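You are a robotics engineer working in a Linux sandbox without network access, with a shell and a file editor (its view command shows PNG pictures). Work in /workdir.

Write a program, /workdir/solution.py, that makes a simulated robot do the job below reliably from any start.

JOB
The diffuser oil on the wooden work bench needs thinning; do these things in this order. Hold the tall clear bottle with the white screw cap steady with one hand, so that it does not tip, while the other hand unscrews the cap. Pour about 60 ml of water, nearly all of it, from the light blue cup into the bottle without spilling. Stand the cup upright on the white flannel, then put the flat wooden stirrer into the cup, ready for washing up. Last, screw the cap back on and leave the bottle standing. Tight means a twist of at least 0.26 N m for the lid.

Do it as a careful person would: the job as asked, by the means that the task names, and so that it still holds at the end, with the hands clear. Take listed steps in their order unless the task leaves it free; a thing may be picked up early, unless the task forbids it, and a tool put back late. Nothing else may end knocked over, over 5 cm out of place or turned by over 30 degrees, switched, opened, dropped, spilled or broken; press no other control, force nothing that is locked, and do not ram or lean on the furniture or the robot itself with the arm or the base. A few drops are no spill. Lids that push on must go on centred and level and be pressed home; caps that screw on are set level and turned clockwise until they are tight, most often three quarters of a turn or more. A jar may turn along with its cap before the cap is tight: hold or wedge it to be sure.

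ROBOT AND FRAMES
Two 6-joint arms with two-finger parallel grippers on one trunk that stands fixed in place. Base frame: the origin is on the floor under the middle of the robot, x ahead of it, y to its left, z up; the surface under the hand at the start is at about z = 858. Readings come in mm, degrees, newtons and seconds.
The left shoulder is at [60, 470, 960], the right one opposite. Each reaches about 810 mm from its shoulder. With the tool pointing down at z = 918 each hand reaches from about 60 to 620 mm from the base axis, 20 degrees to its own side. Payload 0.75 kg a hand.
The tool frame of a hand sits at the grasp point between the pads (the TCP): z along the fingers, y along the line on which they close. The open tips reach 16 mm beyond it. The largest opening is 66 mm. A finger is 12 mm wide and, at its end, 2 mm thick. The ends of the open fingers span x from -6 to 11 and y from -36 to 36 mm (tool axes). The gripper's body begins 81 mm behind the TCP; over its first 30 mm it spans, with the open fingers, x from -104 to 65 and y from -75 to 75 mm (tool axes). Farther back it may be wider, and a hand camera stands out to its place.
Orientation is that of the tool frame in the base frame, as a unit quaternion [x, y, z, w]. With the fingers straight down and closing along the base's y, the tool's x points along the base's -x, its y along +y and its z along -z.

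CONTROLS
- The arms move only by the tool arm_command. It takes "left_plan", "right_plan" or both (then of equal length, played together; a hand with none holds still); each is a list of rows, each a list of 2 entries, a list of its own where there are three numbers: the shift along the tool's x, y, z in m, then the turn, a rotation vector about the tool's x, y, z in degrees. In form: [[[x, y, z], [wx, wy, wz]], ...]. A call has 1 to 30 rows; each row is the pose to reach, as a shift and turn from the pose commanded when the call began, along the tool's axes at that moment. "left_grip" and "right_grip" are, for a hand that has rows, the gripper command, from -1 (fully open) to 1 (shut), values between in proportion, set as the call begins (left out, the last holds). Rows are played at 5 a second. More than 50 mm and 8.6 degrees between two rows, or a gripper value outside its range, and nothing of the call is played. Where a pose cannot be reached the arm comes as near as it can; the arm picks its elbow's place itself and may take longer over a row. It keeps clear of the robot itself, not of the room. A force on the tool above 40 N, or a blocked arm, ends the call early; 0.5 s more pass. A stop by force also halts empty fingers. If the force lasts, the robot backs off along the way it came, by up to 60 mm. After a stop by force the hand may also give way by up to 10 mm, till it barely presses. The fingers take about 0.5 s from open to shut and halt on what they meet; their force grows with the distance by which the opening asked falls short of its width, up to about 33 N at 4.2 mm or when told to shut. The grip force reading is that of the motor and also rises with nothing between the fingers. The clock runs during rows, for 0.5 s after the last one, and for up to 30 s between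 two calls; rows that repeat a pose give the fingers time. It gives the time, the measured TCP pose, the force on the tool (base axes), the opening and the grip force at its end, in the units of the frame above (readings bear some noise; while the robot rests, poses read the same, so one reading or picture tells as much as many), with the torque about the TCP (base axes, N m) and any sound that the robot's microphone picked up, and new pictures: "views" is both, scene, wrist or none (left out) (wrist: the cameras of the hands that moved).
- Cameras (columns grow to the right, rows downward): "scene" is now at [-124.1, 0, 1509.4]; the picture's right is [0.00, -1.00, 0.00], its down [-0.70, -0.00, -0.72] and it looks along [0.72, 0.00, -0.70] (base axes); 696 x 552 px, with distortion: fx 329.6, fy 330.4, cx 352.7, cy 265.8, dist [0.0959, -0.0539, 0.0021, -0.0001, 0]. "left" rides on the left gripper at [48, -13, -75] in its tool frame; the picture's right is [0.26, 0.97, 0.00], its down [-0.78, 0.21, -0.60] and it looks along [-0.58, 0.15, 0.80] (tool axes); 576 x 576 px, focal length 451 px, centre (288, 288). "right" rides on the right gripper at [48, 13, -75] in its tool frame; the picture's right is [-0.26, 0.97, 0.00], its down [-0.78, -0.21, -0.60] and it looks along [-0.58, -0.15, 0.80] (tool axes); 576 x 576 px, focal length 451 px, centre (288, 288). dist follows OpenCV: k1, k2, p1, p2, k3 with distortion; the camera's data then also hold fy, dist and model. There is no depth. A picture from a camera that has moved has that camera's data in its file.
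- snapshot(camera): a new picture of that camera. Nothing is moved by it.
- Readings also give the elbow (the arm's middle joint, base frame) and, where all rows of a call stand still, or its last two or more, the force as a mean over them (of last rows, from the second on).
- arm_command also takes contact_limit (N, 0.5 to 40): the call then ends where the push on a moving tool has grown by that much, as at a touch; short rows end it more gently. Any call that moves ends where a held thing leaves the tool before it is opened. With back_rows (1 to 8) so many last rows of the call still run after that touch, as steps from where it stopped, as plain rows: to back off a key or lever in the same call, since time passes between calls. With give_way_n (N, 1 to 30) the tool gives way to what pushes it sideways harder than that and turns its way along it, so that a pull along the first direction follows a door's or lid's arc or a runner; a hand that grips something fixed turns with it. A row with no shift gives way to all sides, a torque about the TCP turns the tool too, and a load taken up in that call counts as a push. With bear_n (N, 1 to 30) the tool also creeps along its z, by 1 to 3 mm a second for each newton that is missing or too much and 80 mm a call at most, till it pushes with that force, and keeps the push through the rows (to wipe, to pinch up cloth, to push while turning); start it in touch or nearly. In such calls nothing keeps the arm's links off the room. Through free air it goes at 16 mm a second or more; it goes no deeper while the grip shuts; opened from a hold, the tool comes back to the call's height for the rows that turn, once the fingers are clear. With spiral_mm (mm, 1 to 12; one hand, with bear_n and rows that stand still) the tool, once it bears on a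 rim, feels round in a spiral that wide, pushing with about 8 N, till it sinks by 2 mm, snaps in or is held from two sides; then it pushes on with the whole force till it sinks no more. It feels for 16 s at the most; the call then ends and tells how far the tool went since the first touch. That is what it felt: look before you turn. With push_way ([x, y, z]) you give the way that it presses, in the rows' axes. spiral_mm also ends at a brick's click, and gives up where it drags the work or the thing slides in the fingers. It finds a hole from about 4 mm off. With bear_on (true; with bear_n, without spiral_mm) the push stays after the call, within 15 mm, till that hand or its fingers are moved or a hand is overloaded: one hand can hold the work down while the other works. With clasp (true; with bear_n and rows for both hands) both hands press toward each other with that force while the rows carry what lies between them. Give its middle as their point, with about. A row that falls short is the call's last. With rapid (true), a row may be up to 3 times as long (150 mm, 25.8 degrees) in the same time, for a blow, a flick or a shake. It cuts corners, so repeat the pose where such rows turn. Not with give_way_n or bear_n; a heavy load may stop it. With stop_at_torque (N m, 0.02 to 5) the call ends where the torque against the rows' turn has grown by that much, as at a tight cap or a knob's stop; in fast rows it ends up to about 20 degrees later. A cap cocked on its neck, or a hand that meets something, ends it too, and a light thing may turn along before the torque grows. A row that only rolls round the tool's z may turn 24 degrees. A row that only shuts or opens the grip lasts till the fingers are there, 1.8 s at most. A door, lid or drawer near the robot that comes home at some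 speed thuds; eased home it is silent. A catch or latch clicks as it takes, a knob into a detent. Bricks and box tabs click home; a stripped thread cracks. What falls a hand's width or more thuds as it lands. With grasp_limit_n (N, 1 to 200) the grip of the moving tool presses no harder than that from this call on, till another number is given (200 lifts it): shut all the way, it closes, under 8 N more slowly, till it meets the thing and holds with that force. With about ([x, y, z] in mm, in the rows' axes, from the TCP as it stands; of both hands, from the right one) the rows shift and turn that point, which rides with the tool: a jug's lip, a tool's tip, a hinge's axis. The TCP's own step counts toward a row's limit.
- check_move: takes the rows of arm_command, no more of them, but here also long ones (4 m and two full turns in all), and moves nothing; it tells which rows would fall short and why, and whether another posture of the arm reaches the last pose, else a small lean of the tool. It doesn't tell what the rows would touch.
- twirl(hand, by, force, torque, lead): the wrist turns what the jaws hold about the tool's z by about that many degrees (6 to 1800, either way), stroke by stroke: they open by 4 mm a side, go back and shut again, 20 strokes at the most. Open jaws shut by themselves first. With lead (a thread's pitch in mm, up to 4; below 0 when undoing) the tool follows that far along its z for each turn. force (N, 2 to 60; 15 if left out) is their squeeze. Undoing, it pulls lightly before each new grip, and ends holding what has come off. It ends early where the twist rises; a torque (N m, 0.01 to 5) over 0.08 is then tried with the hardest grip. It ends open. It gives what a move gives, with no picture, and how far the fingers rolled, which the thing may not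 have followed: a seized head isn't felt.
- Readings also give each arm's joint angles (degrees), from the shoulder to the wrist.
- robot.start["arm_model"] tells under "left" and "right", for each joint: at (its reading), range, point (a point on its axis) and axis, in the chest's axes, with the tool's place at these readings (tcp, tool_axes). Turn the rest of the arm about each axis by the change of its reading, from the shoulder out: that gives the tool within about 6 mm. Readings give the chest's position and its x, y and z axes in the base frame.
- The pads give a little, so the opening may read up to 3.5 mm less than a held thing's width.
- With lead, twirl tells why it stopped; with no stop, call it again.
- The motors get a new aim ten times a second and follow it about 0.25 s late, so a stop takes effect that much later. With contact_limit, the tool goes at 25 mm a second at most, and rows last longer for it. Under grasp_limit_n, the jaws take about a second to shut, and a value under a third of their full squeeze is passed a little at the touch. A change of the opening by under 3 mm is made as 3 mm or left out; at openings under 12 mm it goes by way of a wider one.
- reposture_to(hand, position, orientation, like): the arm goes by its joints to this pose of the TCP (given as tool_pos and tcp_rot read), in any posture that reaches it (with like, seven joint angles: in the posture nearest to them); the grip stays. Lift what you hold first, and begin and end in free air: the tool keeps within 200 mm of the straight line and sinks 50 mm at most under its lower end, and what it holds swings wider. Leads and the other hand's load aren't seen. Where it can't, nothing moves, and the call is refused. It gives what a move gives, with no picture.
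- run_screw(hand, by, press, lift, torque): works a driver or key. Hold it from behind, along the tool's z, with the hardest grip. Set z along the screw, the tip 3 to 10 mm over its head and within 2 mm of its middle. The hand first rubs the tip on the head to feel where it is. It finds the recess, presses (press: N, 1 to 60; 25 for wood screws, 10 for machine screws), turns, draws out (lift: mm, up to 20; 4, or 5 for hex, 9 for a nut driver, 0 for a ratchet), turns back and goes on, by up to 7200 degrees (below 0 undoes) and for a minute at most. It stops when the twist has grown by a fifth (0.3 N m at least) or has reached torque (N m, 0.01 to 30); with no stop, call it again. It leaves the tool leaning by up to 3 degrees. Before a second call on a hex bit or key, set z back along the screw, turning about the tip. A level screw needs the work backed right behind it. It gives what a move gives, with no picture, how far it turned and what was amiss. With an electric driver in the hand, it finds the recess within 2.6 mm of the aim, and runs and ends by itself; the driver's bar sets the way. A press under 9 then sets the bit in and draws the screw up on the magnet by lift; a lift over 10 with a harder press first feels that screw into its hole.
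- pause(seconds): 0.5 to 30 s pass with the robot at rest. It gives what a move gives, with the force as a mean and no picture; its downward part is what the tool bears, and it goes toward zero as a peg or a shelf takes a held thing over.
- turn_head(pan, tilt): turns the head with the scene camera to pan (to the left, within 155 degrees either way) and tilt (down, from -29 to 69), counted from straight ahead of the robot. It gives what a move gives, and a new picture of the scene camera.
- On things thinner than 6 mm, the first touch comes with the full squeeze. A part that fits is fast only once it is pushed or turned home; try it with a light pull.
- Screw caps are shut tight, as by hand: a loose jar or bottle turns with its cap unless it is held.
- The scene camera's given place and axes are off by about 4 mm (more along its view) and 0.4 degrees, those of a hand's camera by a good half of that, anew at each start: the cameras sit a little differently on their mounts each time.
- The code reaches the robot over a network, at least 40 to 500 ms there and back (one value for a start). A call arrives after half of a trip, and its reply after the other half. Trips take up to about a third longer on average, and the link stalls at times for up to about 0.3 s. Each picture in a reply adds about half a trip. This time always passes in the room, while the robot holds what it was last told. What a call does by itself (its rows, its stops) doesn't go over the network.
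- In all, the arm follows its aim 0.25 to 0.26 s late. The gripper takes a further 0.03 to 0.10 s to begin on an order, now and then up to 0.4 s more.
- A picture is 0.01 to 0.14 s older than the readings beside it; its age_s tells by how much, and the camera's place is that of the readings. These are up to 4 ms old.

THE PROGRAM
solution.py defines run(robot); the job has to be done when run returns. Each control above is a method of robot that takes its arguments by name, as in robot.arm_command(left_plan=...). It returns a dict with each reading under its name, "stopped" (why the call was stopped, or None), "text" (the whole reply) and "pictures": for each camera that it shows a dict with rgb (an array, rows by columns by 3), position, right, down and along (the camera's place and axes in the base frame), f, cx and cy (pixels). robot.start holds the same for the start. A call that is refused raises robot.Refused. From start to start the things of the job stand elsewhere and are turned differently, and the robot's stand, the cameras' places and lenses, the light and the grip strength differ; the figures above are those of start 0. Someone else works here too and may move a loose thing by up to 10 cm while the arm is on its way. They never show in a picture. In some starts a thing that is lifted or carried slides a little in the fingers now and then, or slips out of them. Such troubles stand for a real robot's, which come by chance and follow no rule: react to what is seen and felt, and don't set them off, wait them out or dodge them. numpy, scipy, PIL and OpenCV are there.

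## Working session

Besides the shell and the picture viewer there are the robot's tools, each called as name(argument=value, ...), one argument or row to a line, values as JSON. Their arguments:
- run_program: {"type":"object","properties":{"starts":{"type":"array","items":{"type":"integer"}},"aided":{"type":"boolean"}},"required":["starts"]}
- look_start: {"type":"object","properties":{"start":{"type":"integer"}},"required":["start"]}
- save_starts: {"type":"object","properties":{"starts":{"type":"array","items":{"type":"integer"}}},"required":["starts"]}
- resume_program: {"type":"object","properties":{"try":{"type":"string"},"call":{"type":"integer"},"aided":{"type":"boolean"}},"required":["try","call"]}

Start 0 reads:
clock: 0.0
left_tool_pos: [300.3, 469.1, 1157.8]
left_tcp_rot: [0.0, 1.0, 0.0, -0.003]
left_force: [0.2, -0.2, 0.7]
left_moment: [0.01, 0.03, -0.02]
left_grip_width: 66.1
left_grip_force: 0.1
left_joint angles: [0.2, -19.3, 0.0, 90.9, 0.0, 108.9, 0.1]
left_elbow: [17.0, 470.0, 1263.0]
right_tool_pos: [300.3, -469.7, 1158.1]
right_tcp_rot: [0.001, 1.0, 0.001, -0.002]
right_force: [0.2, 1.0, 0.1]
right_moment: [0.02, 0.03, 0.03]
right_grip_width: 66.1
right_grip_force: 0.0
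right_joint angles: [-0.1, -19.4, 0.0, 90.8, 0.1, 108.8, 0.1]
right_elbow: [17.0, -470.0, 1263.1]
chest position: [0.1, 0.1, 960.0]
chest axes: [[1.0, 0.0, 0.0], [0.0, 1.0, 0.0], [0.0, 0.0, 1.0]]
head pan, tilt: [0.0, 44.1]
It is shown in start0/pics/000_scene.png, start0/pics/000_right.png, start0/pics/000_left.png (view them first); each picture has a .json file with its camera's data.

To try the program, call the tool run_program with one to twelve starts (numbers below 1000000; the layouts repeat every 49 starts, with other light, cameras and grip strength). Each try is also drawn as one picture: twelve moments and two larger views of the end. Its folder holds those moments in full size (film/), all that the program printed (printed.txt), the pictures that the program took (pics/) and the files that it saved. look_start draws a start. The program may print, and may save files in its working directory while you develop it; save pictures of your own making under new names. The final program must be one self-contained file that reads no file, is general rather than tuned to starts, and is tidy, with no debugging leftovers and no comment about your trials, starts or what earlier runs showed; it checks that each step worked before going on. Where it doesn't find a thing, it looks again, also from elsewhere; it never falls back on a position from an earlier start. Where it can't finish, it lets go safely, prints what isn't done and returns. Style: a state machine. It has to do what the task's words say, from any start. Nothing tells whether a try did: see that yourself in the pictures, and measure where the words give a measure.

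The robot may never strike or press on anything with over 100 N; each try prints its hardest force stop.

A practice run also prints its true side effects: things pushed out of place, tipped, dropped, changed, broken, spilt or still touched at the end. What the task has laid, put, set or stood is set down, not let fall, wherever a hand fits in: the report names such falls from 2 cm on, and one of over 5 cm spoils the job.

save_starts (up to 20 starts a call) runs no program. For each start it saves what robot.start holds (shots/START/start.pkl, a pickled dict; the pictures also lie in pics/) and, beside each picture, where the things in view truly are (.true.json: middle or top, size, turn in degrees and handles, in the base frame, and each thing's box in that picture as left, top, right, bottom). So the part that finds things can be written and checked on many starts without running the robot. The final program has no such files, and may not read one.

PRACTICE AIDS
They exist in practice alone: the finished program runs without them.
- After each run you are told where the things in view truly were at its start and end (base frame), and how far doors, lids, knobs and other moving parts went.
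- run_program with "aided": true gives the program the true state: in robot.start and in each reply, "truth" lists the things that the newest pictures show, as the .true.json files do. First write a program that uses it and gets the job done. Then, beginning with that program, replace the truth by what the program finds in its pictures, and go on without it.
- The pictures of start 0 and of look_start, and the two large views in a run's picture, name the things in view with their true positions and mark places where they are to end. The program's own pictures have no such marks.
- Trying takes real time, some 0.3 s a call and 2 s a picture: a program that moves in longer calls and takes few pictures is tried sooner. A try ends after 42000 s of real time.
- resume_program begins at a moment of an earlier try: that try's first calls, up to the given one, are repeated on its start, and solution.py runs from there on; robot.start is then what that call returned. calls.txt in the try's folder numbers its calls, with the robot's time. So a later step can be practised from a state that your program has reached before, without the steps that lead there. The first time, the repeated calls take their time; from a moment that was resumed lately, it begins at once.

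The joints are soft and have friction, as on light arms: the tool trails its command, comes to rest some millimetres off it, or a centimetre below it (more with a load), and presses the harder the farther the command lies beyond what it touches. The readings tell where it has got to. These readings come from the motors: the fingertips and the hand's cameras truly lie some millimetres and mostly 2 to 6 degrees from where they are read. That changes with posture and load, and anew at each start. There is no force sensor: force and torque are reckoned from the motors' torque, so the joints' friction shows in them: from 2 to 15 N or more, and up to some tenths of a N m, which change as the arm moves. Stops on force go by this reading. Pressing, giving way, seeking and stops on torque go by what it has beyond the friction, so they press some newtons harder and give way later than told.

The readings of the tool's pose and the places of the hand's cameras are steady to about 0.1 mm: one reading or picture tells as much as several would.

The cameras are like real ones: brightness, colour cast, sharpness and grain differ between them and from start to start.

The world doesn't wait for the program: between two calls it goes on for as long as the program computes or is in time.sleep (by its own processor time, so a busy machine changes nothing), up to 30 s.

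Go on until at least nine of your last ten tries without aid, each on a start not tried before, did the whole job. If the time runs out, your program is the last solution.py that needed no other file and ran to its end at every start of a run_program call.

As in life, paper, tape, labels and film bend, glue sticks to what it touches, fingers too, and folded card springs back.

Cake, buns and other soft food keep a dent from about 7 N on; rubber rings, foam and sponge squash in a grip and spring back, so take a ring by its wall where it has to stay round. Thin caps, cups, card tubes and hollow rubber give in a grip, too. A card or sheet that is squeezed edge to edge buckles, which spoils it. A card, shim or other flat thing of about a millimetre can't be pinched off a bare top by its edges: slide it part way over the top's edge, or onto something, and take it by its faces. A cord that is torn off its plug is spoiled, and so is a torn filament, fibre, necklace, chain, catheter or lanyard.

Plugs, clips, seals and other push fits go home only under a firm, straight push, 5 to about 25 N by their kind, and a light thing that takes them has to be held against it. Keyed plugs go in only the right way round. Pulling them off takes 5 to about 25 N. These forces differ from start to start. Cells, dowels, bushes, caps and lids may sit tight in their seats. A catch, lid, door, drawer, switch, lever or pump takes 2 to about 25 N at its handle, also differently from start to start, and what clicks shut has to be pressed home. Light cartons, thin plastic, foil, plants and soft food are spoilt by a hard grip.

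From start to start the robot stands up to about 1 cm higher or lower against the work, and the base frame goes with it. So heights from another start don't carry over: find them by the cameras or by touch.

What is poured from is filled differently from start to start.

```bash
cd /workdir && ls -laR . | head -50 && cat start0/pics/*.json; nproc; python3 -c "import cv2, scipy, numpy; print(cv2.__version__, scipy.__version__, numpy.__version__)"
```

```text
.:
total 16
drwxr-xr-x  4 agent agent 4096 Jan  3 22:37 .
drwxr-xr-x 22 root  root  4096 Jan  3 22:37 ..
drwxr-xr-x  2 agent agent 4096 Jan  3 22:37 pics
drwxr-xr-x  3 agent agent 4096 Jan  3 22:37 start0

./pics:
total 8
drwxr-xr-x 2 agent agent 4096 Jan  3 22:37 .
drwxr-xr-x 4 agent agent 4096 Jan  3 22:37 ..

./start0:
total 12
drwxr-xr-x 3 agent agent 4096 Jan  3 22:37 .
drwxr-xr-x 4 agent agent 4096 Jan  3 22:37 ..
drwxr-xr-x 2 agent agent 4096 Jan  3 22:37 pics

./start0/pics:
total 1392
drwxr-xr-x 2 agent agent   4096 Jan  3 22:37 .
drwxr-xr-x 3 agent agent   4096 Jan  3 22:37 ..
-rw-r--r-- 1 agent agent    193 Jan  1  1970 000_left.json
-rw-r--r-- 1 agent agent 461073 Jan  1  1970 000_left.png
-rw-r--r-- 1 agent agent    197 Jan  1  1970 000_right.json
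-rw-r--r-- 1 agent agent 427201 Jan  1  1970 000_right.png
-rw-r--r-- 1 agent agent    271 Jan  1  1970 000_scene.json
-rw-r--r-- 1 agent agent 508032 Jan  1  1970 000_scene.png
{"position": [252.8, 457.3, 1233.3], "right": [-0.2559, 0.9667, 0.0025], "down": [0.7807, 0.2051, 0.5903], "along": [0.57, 0.153, -0.8072], "f": 451.3, "cx": 288.0, "cy": 288.0, "age_s": 0.129}{"position": [254.0, -457.4, 1233.5], "right": [0.258, 0.9662, 0.0009], "down": [0.7784, -0.2084, 0.5922], "along": [0.5724, -0.1522, -0.8058], "f": 451.3, "cx": 288.0, "cy": 288.0, "age_s": 0.117}{"position": [-124.1, 0.0, 1509.4], "right": [0.0007, -1.0, 0.0], "down": [-0.6963, -0.0005, -0.7178], "along": [0.7178, 0.0005, -0.6963], "f": 329.6, "cx": 352.7, "cy": 265.8, "fy": 330.4, "dist": [0.0959, -0.0539, 0.0021, -0.0001, 0], "model": "radial", "age_s": 0.113}2
4.12.0 1.16.1 2.3.5
```

View /workdir/start0/pics/000_scene.png

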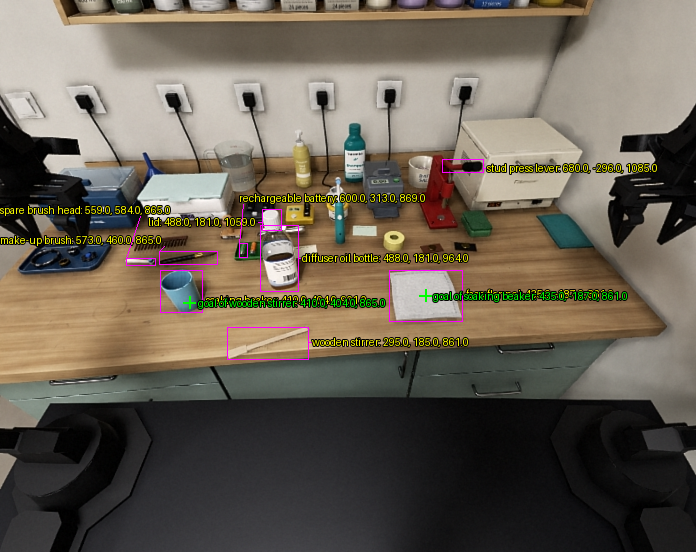

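View /workdir/start0/pics/000_right.png

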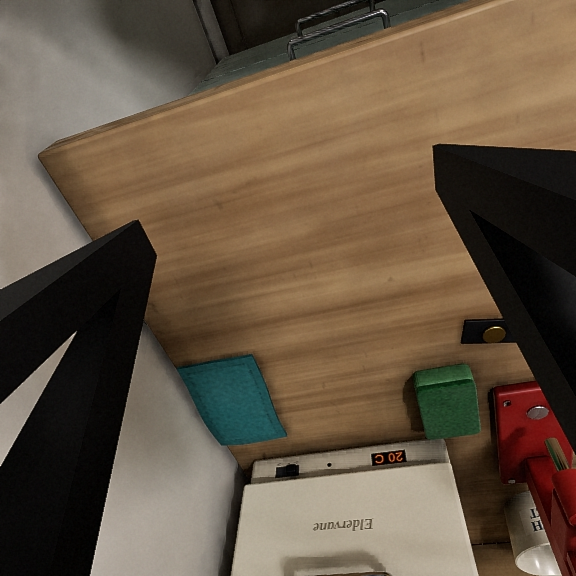

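View /workdir/start0/pics/000_left.png

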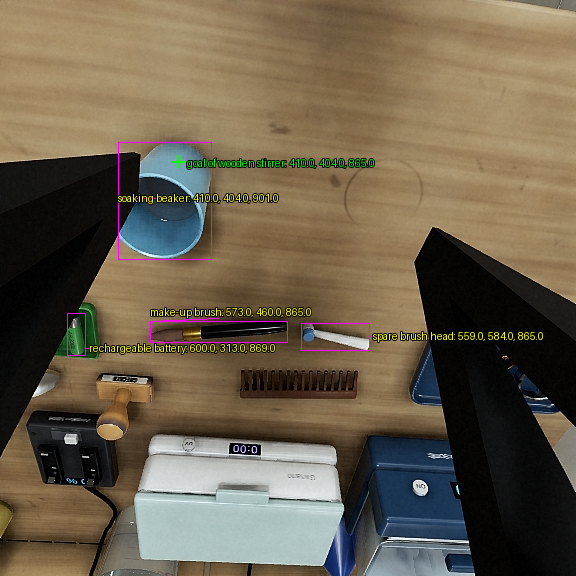

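save_starts(
  starts=[0,1,2,3,4,5,6,7,8,9,10,11,12,13,14,15,16,17,18,19],
)

```text
shots/0: start.pkl, pics/000_scene.true.json, pics/000_right.true.json, pics/000_left.true.json
shots/1: start.pkl, pics/000_scene.true.json, pics/000_right.true.json, pics/000_left.true.json
shots/2: start.pkl, pics/000_scene.true.json, pics/000_right.true.json, pics/000_left.true.json
shots/3: start.pkl, pics/000_scene.true.json, pics/000_right.true.json, pics/000_left.true.json
shots/4: start.pkl, pics/000_scene.true.json, pics/000_right.true.json, pics/000_left.true.json
shots/5: start.pkl, pics/000_scene.true.json, pics/000_right.true.json, pics/000_left.true.json
shots/6: start.pkl, pics/000_scene.true.json, pics/000_right.true.json, pics/000_left.true.json
shots/7: start.pkl, pics/000_scene.true.json, pics/000_right.true.json, pics/000_left.true.json
shots/8: start.pkl, pics/000_scene.true.json, pics/000_right.true.json, pics/000_left.true.json
shots/9: start.pkl, pics/000_scene.true.json, pics/000_right.true.json, pics/000_left.true.json
shots/10: start.pkl, pics/000_scene.true.json, pics/000_right.true.json, pics/000_left.true.json
shots/11: start.pkl, pics/000_scene.true.json, pics/000_right.true.json, pics/000_left.true.json
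shots/12: start.pkl, pics/000_scene.true.json, pics/000_right.true.json, pics/000_left.true.json
shots/13: start.pkl, pics/000_scene.true.json, pics/000_right.true.json, pics/000_left.true.json
shots/14: start.pkl, pics/000_scene.true.json, pics/000_right.true.json, pics/000_left.true.json
shots/15: start.pkl, pics/000_scene.true.json, pics/000_right.true.json, pics/000_left.true.json
shots/16: start.pkl, pics/000_scene.true.json, pics/000_right.true.json, pics/000_left.true.json
shots/17: start.pkl, pics/000_scene.true.json, pics/000_right.true.json, pics/000_left.true.json
shots/18: start.pkl, pics/000_scene.true.json, pics/000_right.true.json, pics/000_left.true.json
shots/19: start.pkl, pics/000_scene.true.json, pics/000_right.true.json, pics/000_left.true.json
```

```bash
cd /workdir && ls -R shots/0; cat shots/0/pics/000_scene.true.json; echo; python3 -c "
import pickle
d=pickle.load(open('shots/0/start.pkl','rb'))
for k,v in d.items():
    if k=='pictures':
        for c,p in v.items(): print(c,{a:(b if a!='rgb' else b.shape) for a,b in p.items()})
    else: print(k,':',v)
"
```

```text
shots/0:
pics
start.pkl

shots/0/pics:
000_left.json
000_left.png
000_left.true.json
000_right.json
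000_right.png
000_right.true.json
000_scene.json
000_scene.png
000_scene.true.json
{"time_s": 0.0, "things": [{"name": "diffuser oil bottle", "centre": [488.0, 181.0, 964.0], "size": [76.0, 76.0, 213.0], "yaw": -166.0, "tilt": 0, "foot_top_z": [858.0, 1071.0], "box": [260, 225, 298, 291]}, {"name": "soaking beaker", "centre": [410.0, 404.0, 901.0], "size": [66.0, 64.0, 85.0], "yaw": -110.0, "tilt": 0, "foot_top_z": [858.0, 943.0], "box": [160, 270, 202, 312]}, {"name": "face flannel", "centre": [435.0, -187.0, 861.0], "corners": [[508.0, -105.0, 861.0], [351.0, -110.0, 861.0], [358.0, -267.0, 861.0], [515.0, -262.0, 861.0]], "top_z": 862.0, "own_corners": [[351.0, -110.0, 861.0], [358.0, -267.0, 861.0], [515.0, -262.0, 861.0], [508.0, -105.0, 861.0]], "lies_open": 1.0, "box": [389, 270, 462, 321]}, {"name": "wooden stirrer", "centre": [295.0, 185.0, 861.0], "size": [180.0, 20.0, 6.0], "yaw": 111.0, "tilt": 0, "foot_top_z": [857.0, 864.0], "box": [227, 327, 308, 359]}, {"name": "lid", "centre": [488.0, 181.0, 1059.0], "size": [38.0, 38.0, 30.0], "yaw": -166.0, "tilt": 0, "foot_top_z": [1044.0, 1074.0], "box": [262, 209, 281, 230]}, {"name": "make-up brush", "centre": [573.0, 460.0, 865.0], "size": [146.0, 14.0, 14.0], "yaw": -74.0, "tilt": 9, "foot_top_z": [857.0, 873.0], "box": [159, 251, 217, 264]}, {"name": "spare brush head", "centre": [559.0, 584.0, 865.0], "size": [76.0, 14.0, 16.0], "yaw": -96.0, "tilt": 1, "foot_top_z": [856.0, 874.0], "box": [126, 258, 155, 265]}, {"name": "stud press lever", "centre": [680.0, -296.0, 1085.0], "handles": [[626.0, -300.0, 1113.0]], "moves": "turns", "axis": [0.08, -1.0, 0.0], "pivot": [816.0, -286.0, 1028.0], "now": -0.0, "shut_open": [0.0, 32.0], "box": [442, 159, 483, 172]}, {"name": "rechargeable battery", "centre": [600.0, 313.0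, 869.0], "size": [14.0, 50.0, 14.0], "yaw": -86.0, "tilt": 9, "foot_top_z": [861.0, 877.0], "box": [239, 243, 247, 257]}]}
stopped : None
text : clock: 0.0
left_tool_pos: [300.3, 469.1, 1157.8]
left_tcp_rot: [0.0, 1.0, 0.0, -0.003]
left_force: [0.2, -0.2, 0.7]
left_moment: [0.01, 0.03, -0.02]
left_grip_width: 66.1
left_grip_force: 0.1
left_joint angles: [0.2, -19.3, 0.0, 90.9, 0.0, 108.9, 0.1]
left_elbow: [17.0, 470.0, 1263.0]
right_tool_pos: [300.3, -469.7, 1158.1]
right_tcp_rot: [0.001, 1.0, 0.001, -0.002]
right_force: [0.2, 1.0, 0.1]
right_moment: [0.02, 0.03, 0.03]
right_grip_width: 66.1
right_grip_force: 0.0
right_joint angles: [-0.1, -19.4, 0.0, 90.8, 0.1, 108.8, 0.1]
right_elbow: [17.0, -470.0, 1263.1]
chest position: [0.1, 0.1, 960.0]
chest axes: [[1.0, 0.0, 0.0], [0.0, 1.0, 0.0], [0.0, 0.0, 1.0]]
head pan, tilt: [0.0, 44.1]
clock : 0.0
left_tool_pos : [300.3, 469.1, 1157.8]
left_tcp_rot : [0.0, 1.0, 0.0, -0.003]
left_force : [0.2, -0.2, 0.7]
left_moment : [0.01, 0.03, -0.02]
left_grip_width : 66.1
left_grip_force : 0.1
left_joint angles : [0.2, -19.3, 0.0, 90.9, 0.0, 108.9, 0.1]
left_elbow : [17.0, 470.0, 1263.0]
right_tool_pos : [300.3, -469.7, 1158.1]
right_tcp_rot : [0.001, 1.0, 0.001, -0.002]
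right_force : [0.2, 1.0, 0.1]
right_moment : [0.02, 0.03, 0.03]
right_grip_width : 66.1
right_grip_force : 0.0
right_joint angles : [-0.1, -19.4, 0.0, 90.8, 0.1, 108.8, 0.1]
right_elbow : [17.0, -470.0, 1263.1]
chest position : [0.1, 0.1, 960.0]
chest axes : [[1.0, 0.0, 0.0], [0.0, 1.0, 0.0], [0.0, 0.0, 1.0]]
head pan, tilt : [0.0, 44.1]
scene {'position': array([-124.1,    0. , 1509.4]), 'right': array([ 7.e-04, -1.e+00,  0.e+00]), 'down': array([-6.963e-01, -5.000e-04, -7.178e-01]), 'along': array([ 7.178e-01,  5.000e-04, -6.963e-01]), 'f': 329.6, 'cx': 352.7, 'cy': 265.8, 'fy': 330.4, 'dist': array([ 0.0959, -0.0539,  0.0021, -0.0001,  0.    ]), 'model': 'radial', 'age_s': 0.113, 'rgb': (552, 696, 3)}
right {'position': array([ 254. , -457.4, 1233.5]), 'right': array([2.580e-01, 9.662e-01, 9.000e-04]), 'down': array([ 0.7784, -0.2084,  0.5922]), 'along': array([ 0.5724, -0.1522, -0.8058]), 'f': 451.3, 'cx': 288.0, 'cy': 288.0, 'age_s': 0.117, 'rgb': (576, 576, 3)}
left {'position': array([ 252.8,  457.3, 1233.3]), 'right': array([-0.2559,  0.9667,  0.0025]), 'down': array([0.7807, 0.2051, 0.5903]), 'along': array([ 0.57  ,  0.153 , -0.8072]), 'f': 451.3, 'cx': 288.0, 'cy': 288.0, 'age_s': 0.129, 'rgb': (576, 576, 3)}
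arm_model : {'left': {'at': [0.19, -19.29, 0.0, 90.89, -0.01, 108.86, 0.13], 'range': [[-175.0, 175.0], [-104.0, 70.0], [0.0, 0.0], [2.0, 178.0], [-175.0, 175.0], [-105.0, 126.0], [-175.0, 175.0]], 'point': [[60.0, 470.0, -48.0], [60.0, 470.0, 0.0], [60.0, 470.0, 0.0], [17.1, 470.1, 302.8], [206.9, 469.5, 366.0], [301.8, 469.2, 397.5], [300.9, 469.2, 292.8]], 'axis': [[0.0, 0.0, -1.0], [0.0033, 1.0, 0.0], [0.0, 0.0, 0.0], [0.0033, 1.0, 0.0], [-0.9489, 0.0032, -0.3156], [0.0033, 1.0, 0.0001], [0.008, -0.0002, 1.0]], 'slides': [False, False, False, False, False, False, False], 'tcp': [300.3, 469.2, 197.8], 'tool_axes': [[-1.0, 0.0003, 0.0072], [0.0003, 1.0, 0.0002], [-0.0072, 0.0002, -1.0]]}, 'right': {'at': [-0.06, -19.35, 0.0, 90.85, 0.13, 108.8, 0.07], 'range': [[-175.0, 175.0], [-104.0, 70.0], [0.0, 0.0], [2.0, 178.0], [-175.0, 175.0], [-105.0, 126.0], [-175.0, 175.0]], 'point': [[60.0, -470.0, -48.1], [60.0, -470.0, 0.0], [60.0, -470.0, 0.0], [16.8, -470.0, 302.8], [206.4, -470.2, 366.3], [301.2, -470.2, 398.0], [300.7, -470.0, 293.3]], 'axis': [[0.0, 0.0, 1.0], [0.001, 1.0, 0.0], [0.0, 0.0, 0.0], [0.001, 1.0, 0.0], [0.9483, -0.001, 0.3175], [0.0003, 1.0, 0.0021], [-0.005, 0.0021, -1.0]], 'slides': [False, False, False, False, False, False, False], 'tcp': [300.3, -469.8, 198.3], 'tool_axes': [[-1.0, 0.0023, 0.0042], [0.0023, 1.0, 0.0021], [-0.0042, 0.0021, -1.0]]}}
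```

save_starts(
  starts=[20,21,22,23,24,25,26,27,28,29,30,31,32,33,34,35,36,37,38,39],
)

```text
shots/20: start.pkl, pics/000_scene.true.json, pics/000_right.true.json, pics/000_left.true.json
shots/21: start.pkl, pics/000_scene.true.json, pics/000_right.true.json, pics/000_left.true.json
shots/22: start.pkl, pics/000_scene.true.json, pics/000_right.true.json, pics/000_left.true.json
shots/23: start.pkl, pics/000_scene.true.json, pics/000_right.true.json, pics/000_left.true.json
shots/24: start.pkl, pics/000_scene.true.json, pics/000_right.true.json, pics/000_left.true.json
shots/25: start.pkl, pics/000_scene.true.json, pics/000_right.true.json, pics/000_left.true.json
shots/26: start.pkl, pics/000_scene.true.json, pics/000_right.true.json, pics/000_left.true.json
shots/27: start.pkl, pics/000_scene.true.json, pics/000_right.true.json, pics/000_left.true.json
shots/28: start.pkl, pics/000_scene.true.json, pics/000_right.true.json, pics/000_left.true.json
shots/29: start.pkl, pics/000_scene.true.json, pics/000_right.true.json, pics/000_left.true.json
shots/30: start.pkl, pics/000_scene.true.json, pics/000_right.true.json, pics/000_left.true.json
shots/31: start.pkl, pics/000_scene.true.json, pics/000_right.true.json, pics/000_left.true.json
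shots/32: start.pkl, pics/000_scene.true.json, pics/000_right.true.json, pics/000_left.true.json
shots/33: start.pkl, pics/000_scene.true.json, pics/000_right.true.json, pics/000_left.true.json
shots/34: start.pkl, pics/000_scene.true.json, pics/000_right.true.json, pics/000_left.true.json
shots/35: start.pkl, pics/000_scene.true.json, pics/000_right.true.json, pics/000_left.true.json
shots/36: start.pkl, pics/000_scene.true.json, pics/000_right.true.json, pics/000_left.true.json
shots/37: start.pkl, pics/000_scene.true.json, pics/000_right.true.json, pics/000_left.true.json
shots/38: start.pkl, pics/000_scene.true.json, pics/000_right.true.json, pics/000_left.true.json
shots/39: start.pkl, pics/000_scene.true.json, pics/000_right.true.json, pics/000_left.true.json
```

```bash
cd /workdir && cat > tab.py <<'E'
import json,sys,glob
for s in range(40):
    d=json.load(open(f'shots/{s}/pics/000_scene.true.json'))
    T={t['name']:t for t in d['things']}
    o=f'{s:2d} '
    for n in ['diffuser oil bottle','lid','soaking beaker','wooden stirrer']:
        t=T.get(n)
        if not t: o+=f'| {n} NONE '; continue
        o+='| %4d %4d %s z%s y%4d '%(t['centre'][0],t['centre'][1],[int(v) for v in t['size']],[int(v) for v in t['foot_top_z']],t['yaw']) if n!='lid' else '| %s z%s '%([int(v) for v in t['size']],[int(v) for v in t['foot_top_z']])
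    t=T.get('face flannel')
    o+='| fl %s'%t['centre'] if t else 'NOFL'
    print(o)
E
python3 tab.py; python3 -c "
import json
S=set()
for s in range(40):
    d=json.load(open(f'shots/{s}/pics/000_scene.true.json'))
    S|={t['name'] for t in d['things']}
print(S)
from PIL import Image
for k in range(4):
    im=Image.new('RGB',(696*3,552*2))
    for i in range(6):
        im.paste(Image.open(f'shots/{k*6+i}/pics/000_scene.png'),((i%3)*696,(i//3)*552))
    im.save(f'm{k}.png')
"
```

```text
 0 |  488  181 [76, 76, 213] z[858, 1071] y-166 | [38, 38, 30] z[1044, 1074] |  410  404 [66, 64, 85] z[858, 943] y-110 |  295  185 [180, 20, 6] z[857, 864] y 111 | fl [435.0, -187.0, 861.0]
 1 |  474  112 [76, 76, 213] z[853, 1066] y  35 | [38, 38, 30] z[1040, 1070] |  382  349 [66, 64, 85] z[853, 939] y 147 |  343  144 [180, 20, 6] z[853, 860] y -80 | fl [471.0, -165.0, 856.0]
 2 |  450   41 [76, 76, 213] z[869, 1082] y  20 | lid NONE |  505  381 [66, 64, 85] z[869, 954] y 176 |  354  325 [180, 20, 6] z[868, 875] y-169 | fl [463.0, -142.0, 872.0]
 3 |  525  -37 [76, 76, 213] z[851, 1064] y-173 | lid NONE |  421  330 [66, 64, 85] z[851, 936] y-129 |  399   84 [180, 20, 6] z[851, 857] y  33 | fl [422.0, -234.0, 854.0]
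 4 |  461  115 [76, 76, 213] z[860, 1073] y  58 | [38, 38, 30] z[1047, 1077] |  403  487 [66, 64, 85] z[860, 946] y   9 |  413  269 [180, 20, 6] z[860, 867] y-138 | fl [558.0, -590.0, 863.0]
 5 |  371  190 [76, 76, 213] z[856, 1069] y   6 | [38, 38, 30] z[1043, 1073] |  455  384 [66, 64, 85] z[856, 942] y -44 |  304  262 [180, 20, 6] z[856, 863] y -90 | fl [366.0, -175.0, 859.0]
 6 |  537   67 [76, 76, 213] z[867, 1080] y 136 | lid NONE |  375  297 [66, 64, 85] z[867, 952] y -31 |  364  151 [180, 20, 6] z[866, 873] y  56 | fl [484.0, -170.0, 870.0]
 7 |  462   48 [76, 76, 213] z[859, 1072] y -58 | lid NONE |  535  412 [66, 64, 85] z[859, 944] y -51 |  566  251 [180, 20, 6] z[859, 865] y -17 | fl [520.0, -194.0, 862.0]
 8 |  444  -65 [76, 76, 213] z[851, 1064] y-108 | [38, 38, 30] z[1037, 1067] |  442  326 [66, 64, 85] z[851, 936] y  34 |  334  219 [180, 20, 6] z[850, 857] y-113 | fl [414.0, -224.0, 854.0]
 9 |  465   28 [76, 76, 213] z[853, 1066] y 131 | lid NONE |  351  428 [66, 64, 85] z[853, 939] y -49 |  340  186 [180, 20, 6] z[853, 860] y 141 | fl [385.0, -164.0, 856.0]
10 |  499   13 [76, 76, 213] z[851, 1064] y  16 | lid NONE |  395  357 [66, 64, 85] z[851, 937] y -69 |  420  178 [180, 20, 6] z[851, 858] y 167 | fl [446.0, -180.0, 854.0]
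11 |  459  -11 [76, 76, 213] z[869, 1082] y 171 | lid NONE |  363  249 [66, 64, 85] z[869, 955] y  46 |  308   45 [180, 20, 6] z[869, 876] y 155 | fl [366.0, -342.0, 872.0]
12 |  469   94 [76, 76, 213] z[859, 1072] y-106 | [38, 38, 30] z[1046, 1076] |  456  339 [66, 64, 85] z[859, 945] y   4 |  258  404 [180, 20, 6] z[859, 866] y -85 | fl [580.0, -582.0, 862.0]
13 |  442  -58 [76, 76, 213] z[867, 1080] y -90 | lid NONE |  445  125 [66, 64, 85] z[867, 953] y  -8 |  266   11 [180, 20, 6] z[867, 874] y 144 | fl [342.0, -425.0, 870.0]
14 |  492   10 [76, 76, 213] z[853, 1066] y -84 | lid NONE |  470  196 [66, 64, 85] z[853, 938] y  46 |  370  345 [180, 20, 6] z[852, 859] y -55 | fl [442.0, -184.0, 856.0]
15 |  461   47 [76, 76, 213] z[868, 1081] y -42 | lid NONE |  379  385 [66, 64, 85] z[868, 953] y  10 |  308  282 [180, 20, 6] z[868, 874] y -93 | fl [405.0, -216.0, 871.0]
16 |  571  167 [76, 76, 213] z[868, 1081] y  78 | [38, 38, 30] z[1055, 1085] |  582  341 [66, 64, 85] z[868, 953] y-118 |  457  354 [180, 20, 6] z[868, 874] y-118 | fl [557.0, -138.0, 871.0]
17 |  439   98 [76, 76, 213] z[859, 1072] y-165 | [38, 38, 30] z[1045, 1075] |  429  224 [66, 64, 85] z[859, 944] y -74 |  281  395 [180, 20, 6] z[858, 865] y 157 | fl [367.0, -197.0, 862.0]
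18 |  458   28 [76, 76, 213] z[851, 1064] y -61 | lid NONE |  579  316 [66, 64, 85] z[851, 937] y -50 |  436  326 [180, 20, 6] z[851, 858] y -65 | fl [537.0, -158.0, 854.0]
19 |  510 -386 [76, 76, 213] z[861, 1074] y  93 | [38, 38, 30] z[1047, 1077] |  567   33 [66, 64, 85] z[861, 946] y  68 |  466  -19 [180, 20, 6] z[860, 867] y-110 | fl [408.0, -536.0, 864.0]
20 |  415   -5 [76, 76, 213] z[867, 1080] y  48 | lid NONE |  438  233 [66, 64, 85] z[867, 953] y -22 |  324  354 [180, 20, 6] z[867, 874] y 106 | fl [445.0, -197.0, 870.0]
21 |  440   75 [76, 76, 213] z[870, 1083] y  90 | [38, 38, 30] z[1056, 1086] |  396  331 [66, 64, 85] z[870, 955] y-131 |  281  163 [180, 20, 6] z[869, 876] y 112 | fl [362.0, -256.0, 873.0]
22 |  496  -15 [76, 76, 213] z[864, 1077] y -44 | lid NONE |  476  279 [66, 64, 85] z[864, 949] y 110 |  316  223 [180, 20, 6] z[864, 870] y  67 | fl [402.0, -282.0, 867.0]
23 |  467  -23 [76, 76, 213] z[860, 1073] y  85 | lid NONE |  474  208 [66, 64, 85] z[860, 946] y 125 |  359  372 [180, 20, 6] z[860, 867] y-124 | fl [446.0, -175.0, 863.0]
24 |  466  -11 [76, 76, 213] z[859, 1072] y  17 | lid NONE |  390  380 [66, 64, 85] z[859, 944] y  26 |  262  212 [180, 20, 6] z[859, 865] y -78 | fl [379.0, -163.0, 862.0]
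25 |  547  -57 [76, 76, 213] z[859, 1072] y-143 | lid NONE |  500  128 [66, 64, 85] z[859, 944] y  52 |  404  301 [180, 20, 6] z[858, 865] y -67 | fl [417.0, -265.0, 862.0]
26 |  389  -15 [76, 76, 213] z[865, 1078] y 144 | lid NONE |  531  299 [66, 64, 85] z[865, 950] y-108 |  352  353 [180, 20, 6] z[865, 871] y-144 | fl [374.0, -210.0, 868.0]
27 |  425    7 [76, 76, 213] z[853, 1066] y  39 | lid NONE |  498  140 [66, 64, 85] z[853, 938] y -70 |  297  260 [180, 20, 6] z[852, 859] y 100 | fl [360.0, -289.0, 856.0]
28 |  422   64 [76, 76, 213] z[868, 1081] y -70 | [38, 38, 30] z[1055, 1085] |  414  249 [66, 64, 85] z[868, 953] y -38 |  287  133 [180, 20, 6] z[868, 874] y -69 | fl [375.0, -182.0, 871.0]
29 |  430  150 [76, 76, 213] z[853, 1066] y-152 | [38, 38, 30] z[1040, 1070] |  449  330 [66, 64, 85] z[853, 938] y -73 |  289  439 [180, 20, 6] z[853, 859] y 118 | fl [555.0, -620.0, 856.0]
30 |  396   49 [76, 76, 213] z[856, 1069] y -93 | [38, 38, 30] z[1043, 1073] |  473  319 [66, 64, 85] z[856, 941] y 112 |  287  267 [180, 20, 6] z[856, 862] y -92 | fl [390.0, -174.0, 859.0]
31 |  374  -92 [76, 76, 213] z[859, 1072] y  15 | [38, 38, 30] z[1045, 1075] |  491  100 [66, 64, 85] z[859, 944] y-168 |  290  200 [180, 20, 6] z[858, 865] y  75 | fl [424.0, -333.0, 862.0]
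32 |  557   32 [76, 76, 213] z[859, 1072] y 119 | lid NONE |  512  367 [66, 64, 85] z[859, 945] y 155 |  414  202 [180, 20, 6] z[859, 866] y -69 | fl [474.0, -130.0, 862.0]
33 |  592  185 [76, 76, 213] z[859, 1072] y -51 | [38, 38, 30] z[1045, 1075] |  489  280 [66, 64, 85] z[859, 944] y  97 |  409  311 [180, 20, 6] z[858, 865] y 102 | fl [530.0, -138.0, 862.0]
34 |  491    3 [76, 76, 213] z[858, 1071] y 127 | lid NONE |  398  256 [66, 64, 85] z[858, 943] y  71 |  307   70 [180, 20, 6] z[857, 864] y-104 | fl [367.0, -275.0, 861.0]
35 |  450  -88 [76, 76, 213] z[853, 1066] y-111 | [38, 38, 30] z[1039, 1069] |  409  191 [66, 64, 85] z[853, 938] y 140 |  270   -1 [180, 20, 6] z[852, 859] y-113 | fl [382.0, -431.0, 856.0]
36 |  521  106 [76, 76, 213] z[851, 1064] y   4 | [38, 38, 30] z[1037, 1067] |  375  365 [66, 64, 85] z[851, 936] y -55 |  346  181 [180, 20, 6] z[850, 857] y-104 | fl [439.0, -180.0, 854.0]
37 |  488  -35 [76, 76, 213] z[868, 1081] y  65 | lid NONE |  494   93 [66, 64, 85] z[868, 954] y  96 |  311   24 [180, 20, 6] z[868, 875] y  73 | fl [404.0, -364.0, 871.0]
38 |  540   20 [76, 76, 213] z[869, 1082] y  21 | lid NONE |  518  233 [66, 64, 85] z[869, 954] y-154 |  401   38 [180, 20, 6] z[868, 875] y 107 | fl [456.0, -303.0, 872.0]
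39 |  388   27 [76, 76, 213] z[857, 1070] y-119 | lid NONE |  533  189 [66, 64, 85] z[857, 942] y-101 |  352  333 [180, 20, 6] z[857, 863] y -55 | fl [449.0, -192.0, 860.0]
{'hot towel cabinet door', 'rechargeable battery', 'spare brush head', 'make-up brush', 'signet ring', 'electric toothbrush power button', 'diffuser oil bottle', 'face flannel', 'trinket dish', 'lid', 'sponge', 'wooden stirrer', 'soaking beaker', 'flower brooch', 'silver bangle', 'laundry stamp', 'stud press ram', 'wide-tooth comb', 'stud press lever', 'tap aerator', 'electric toothbrush', 'leather tab', 'label roll', 'battery tray'}
```

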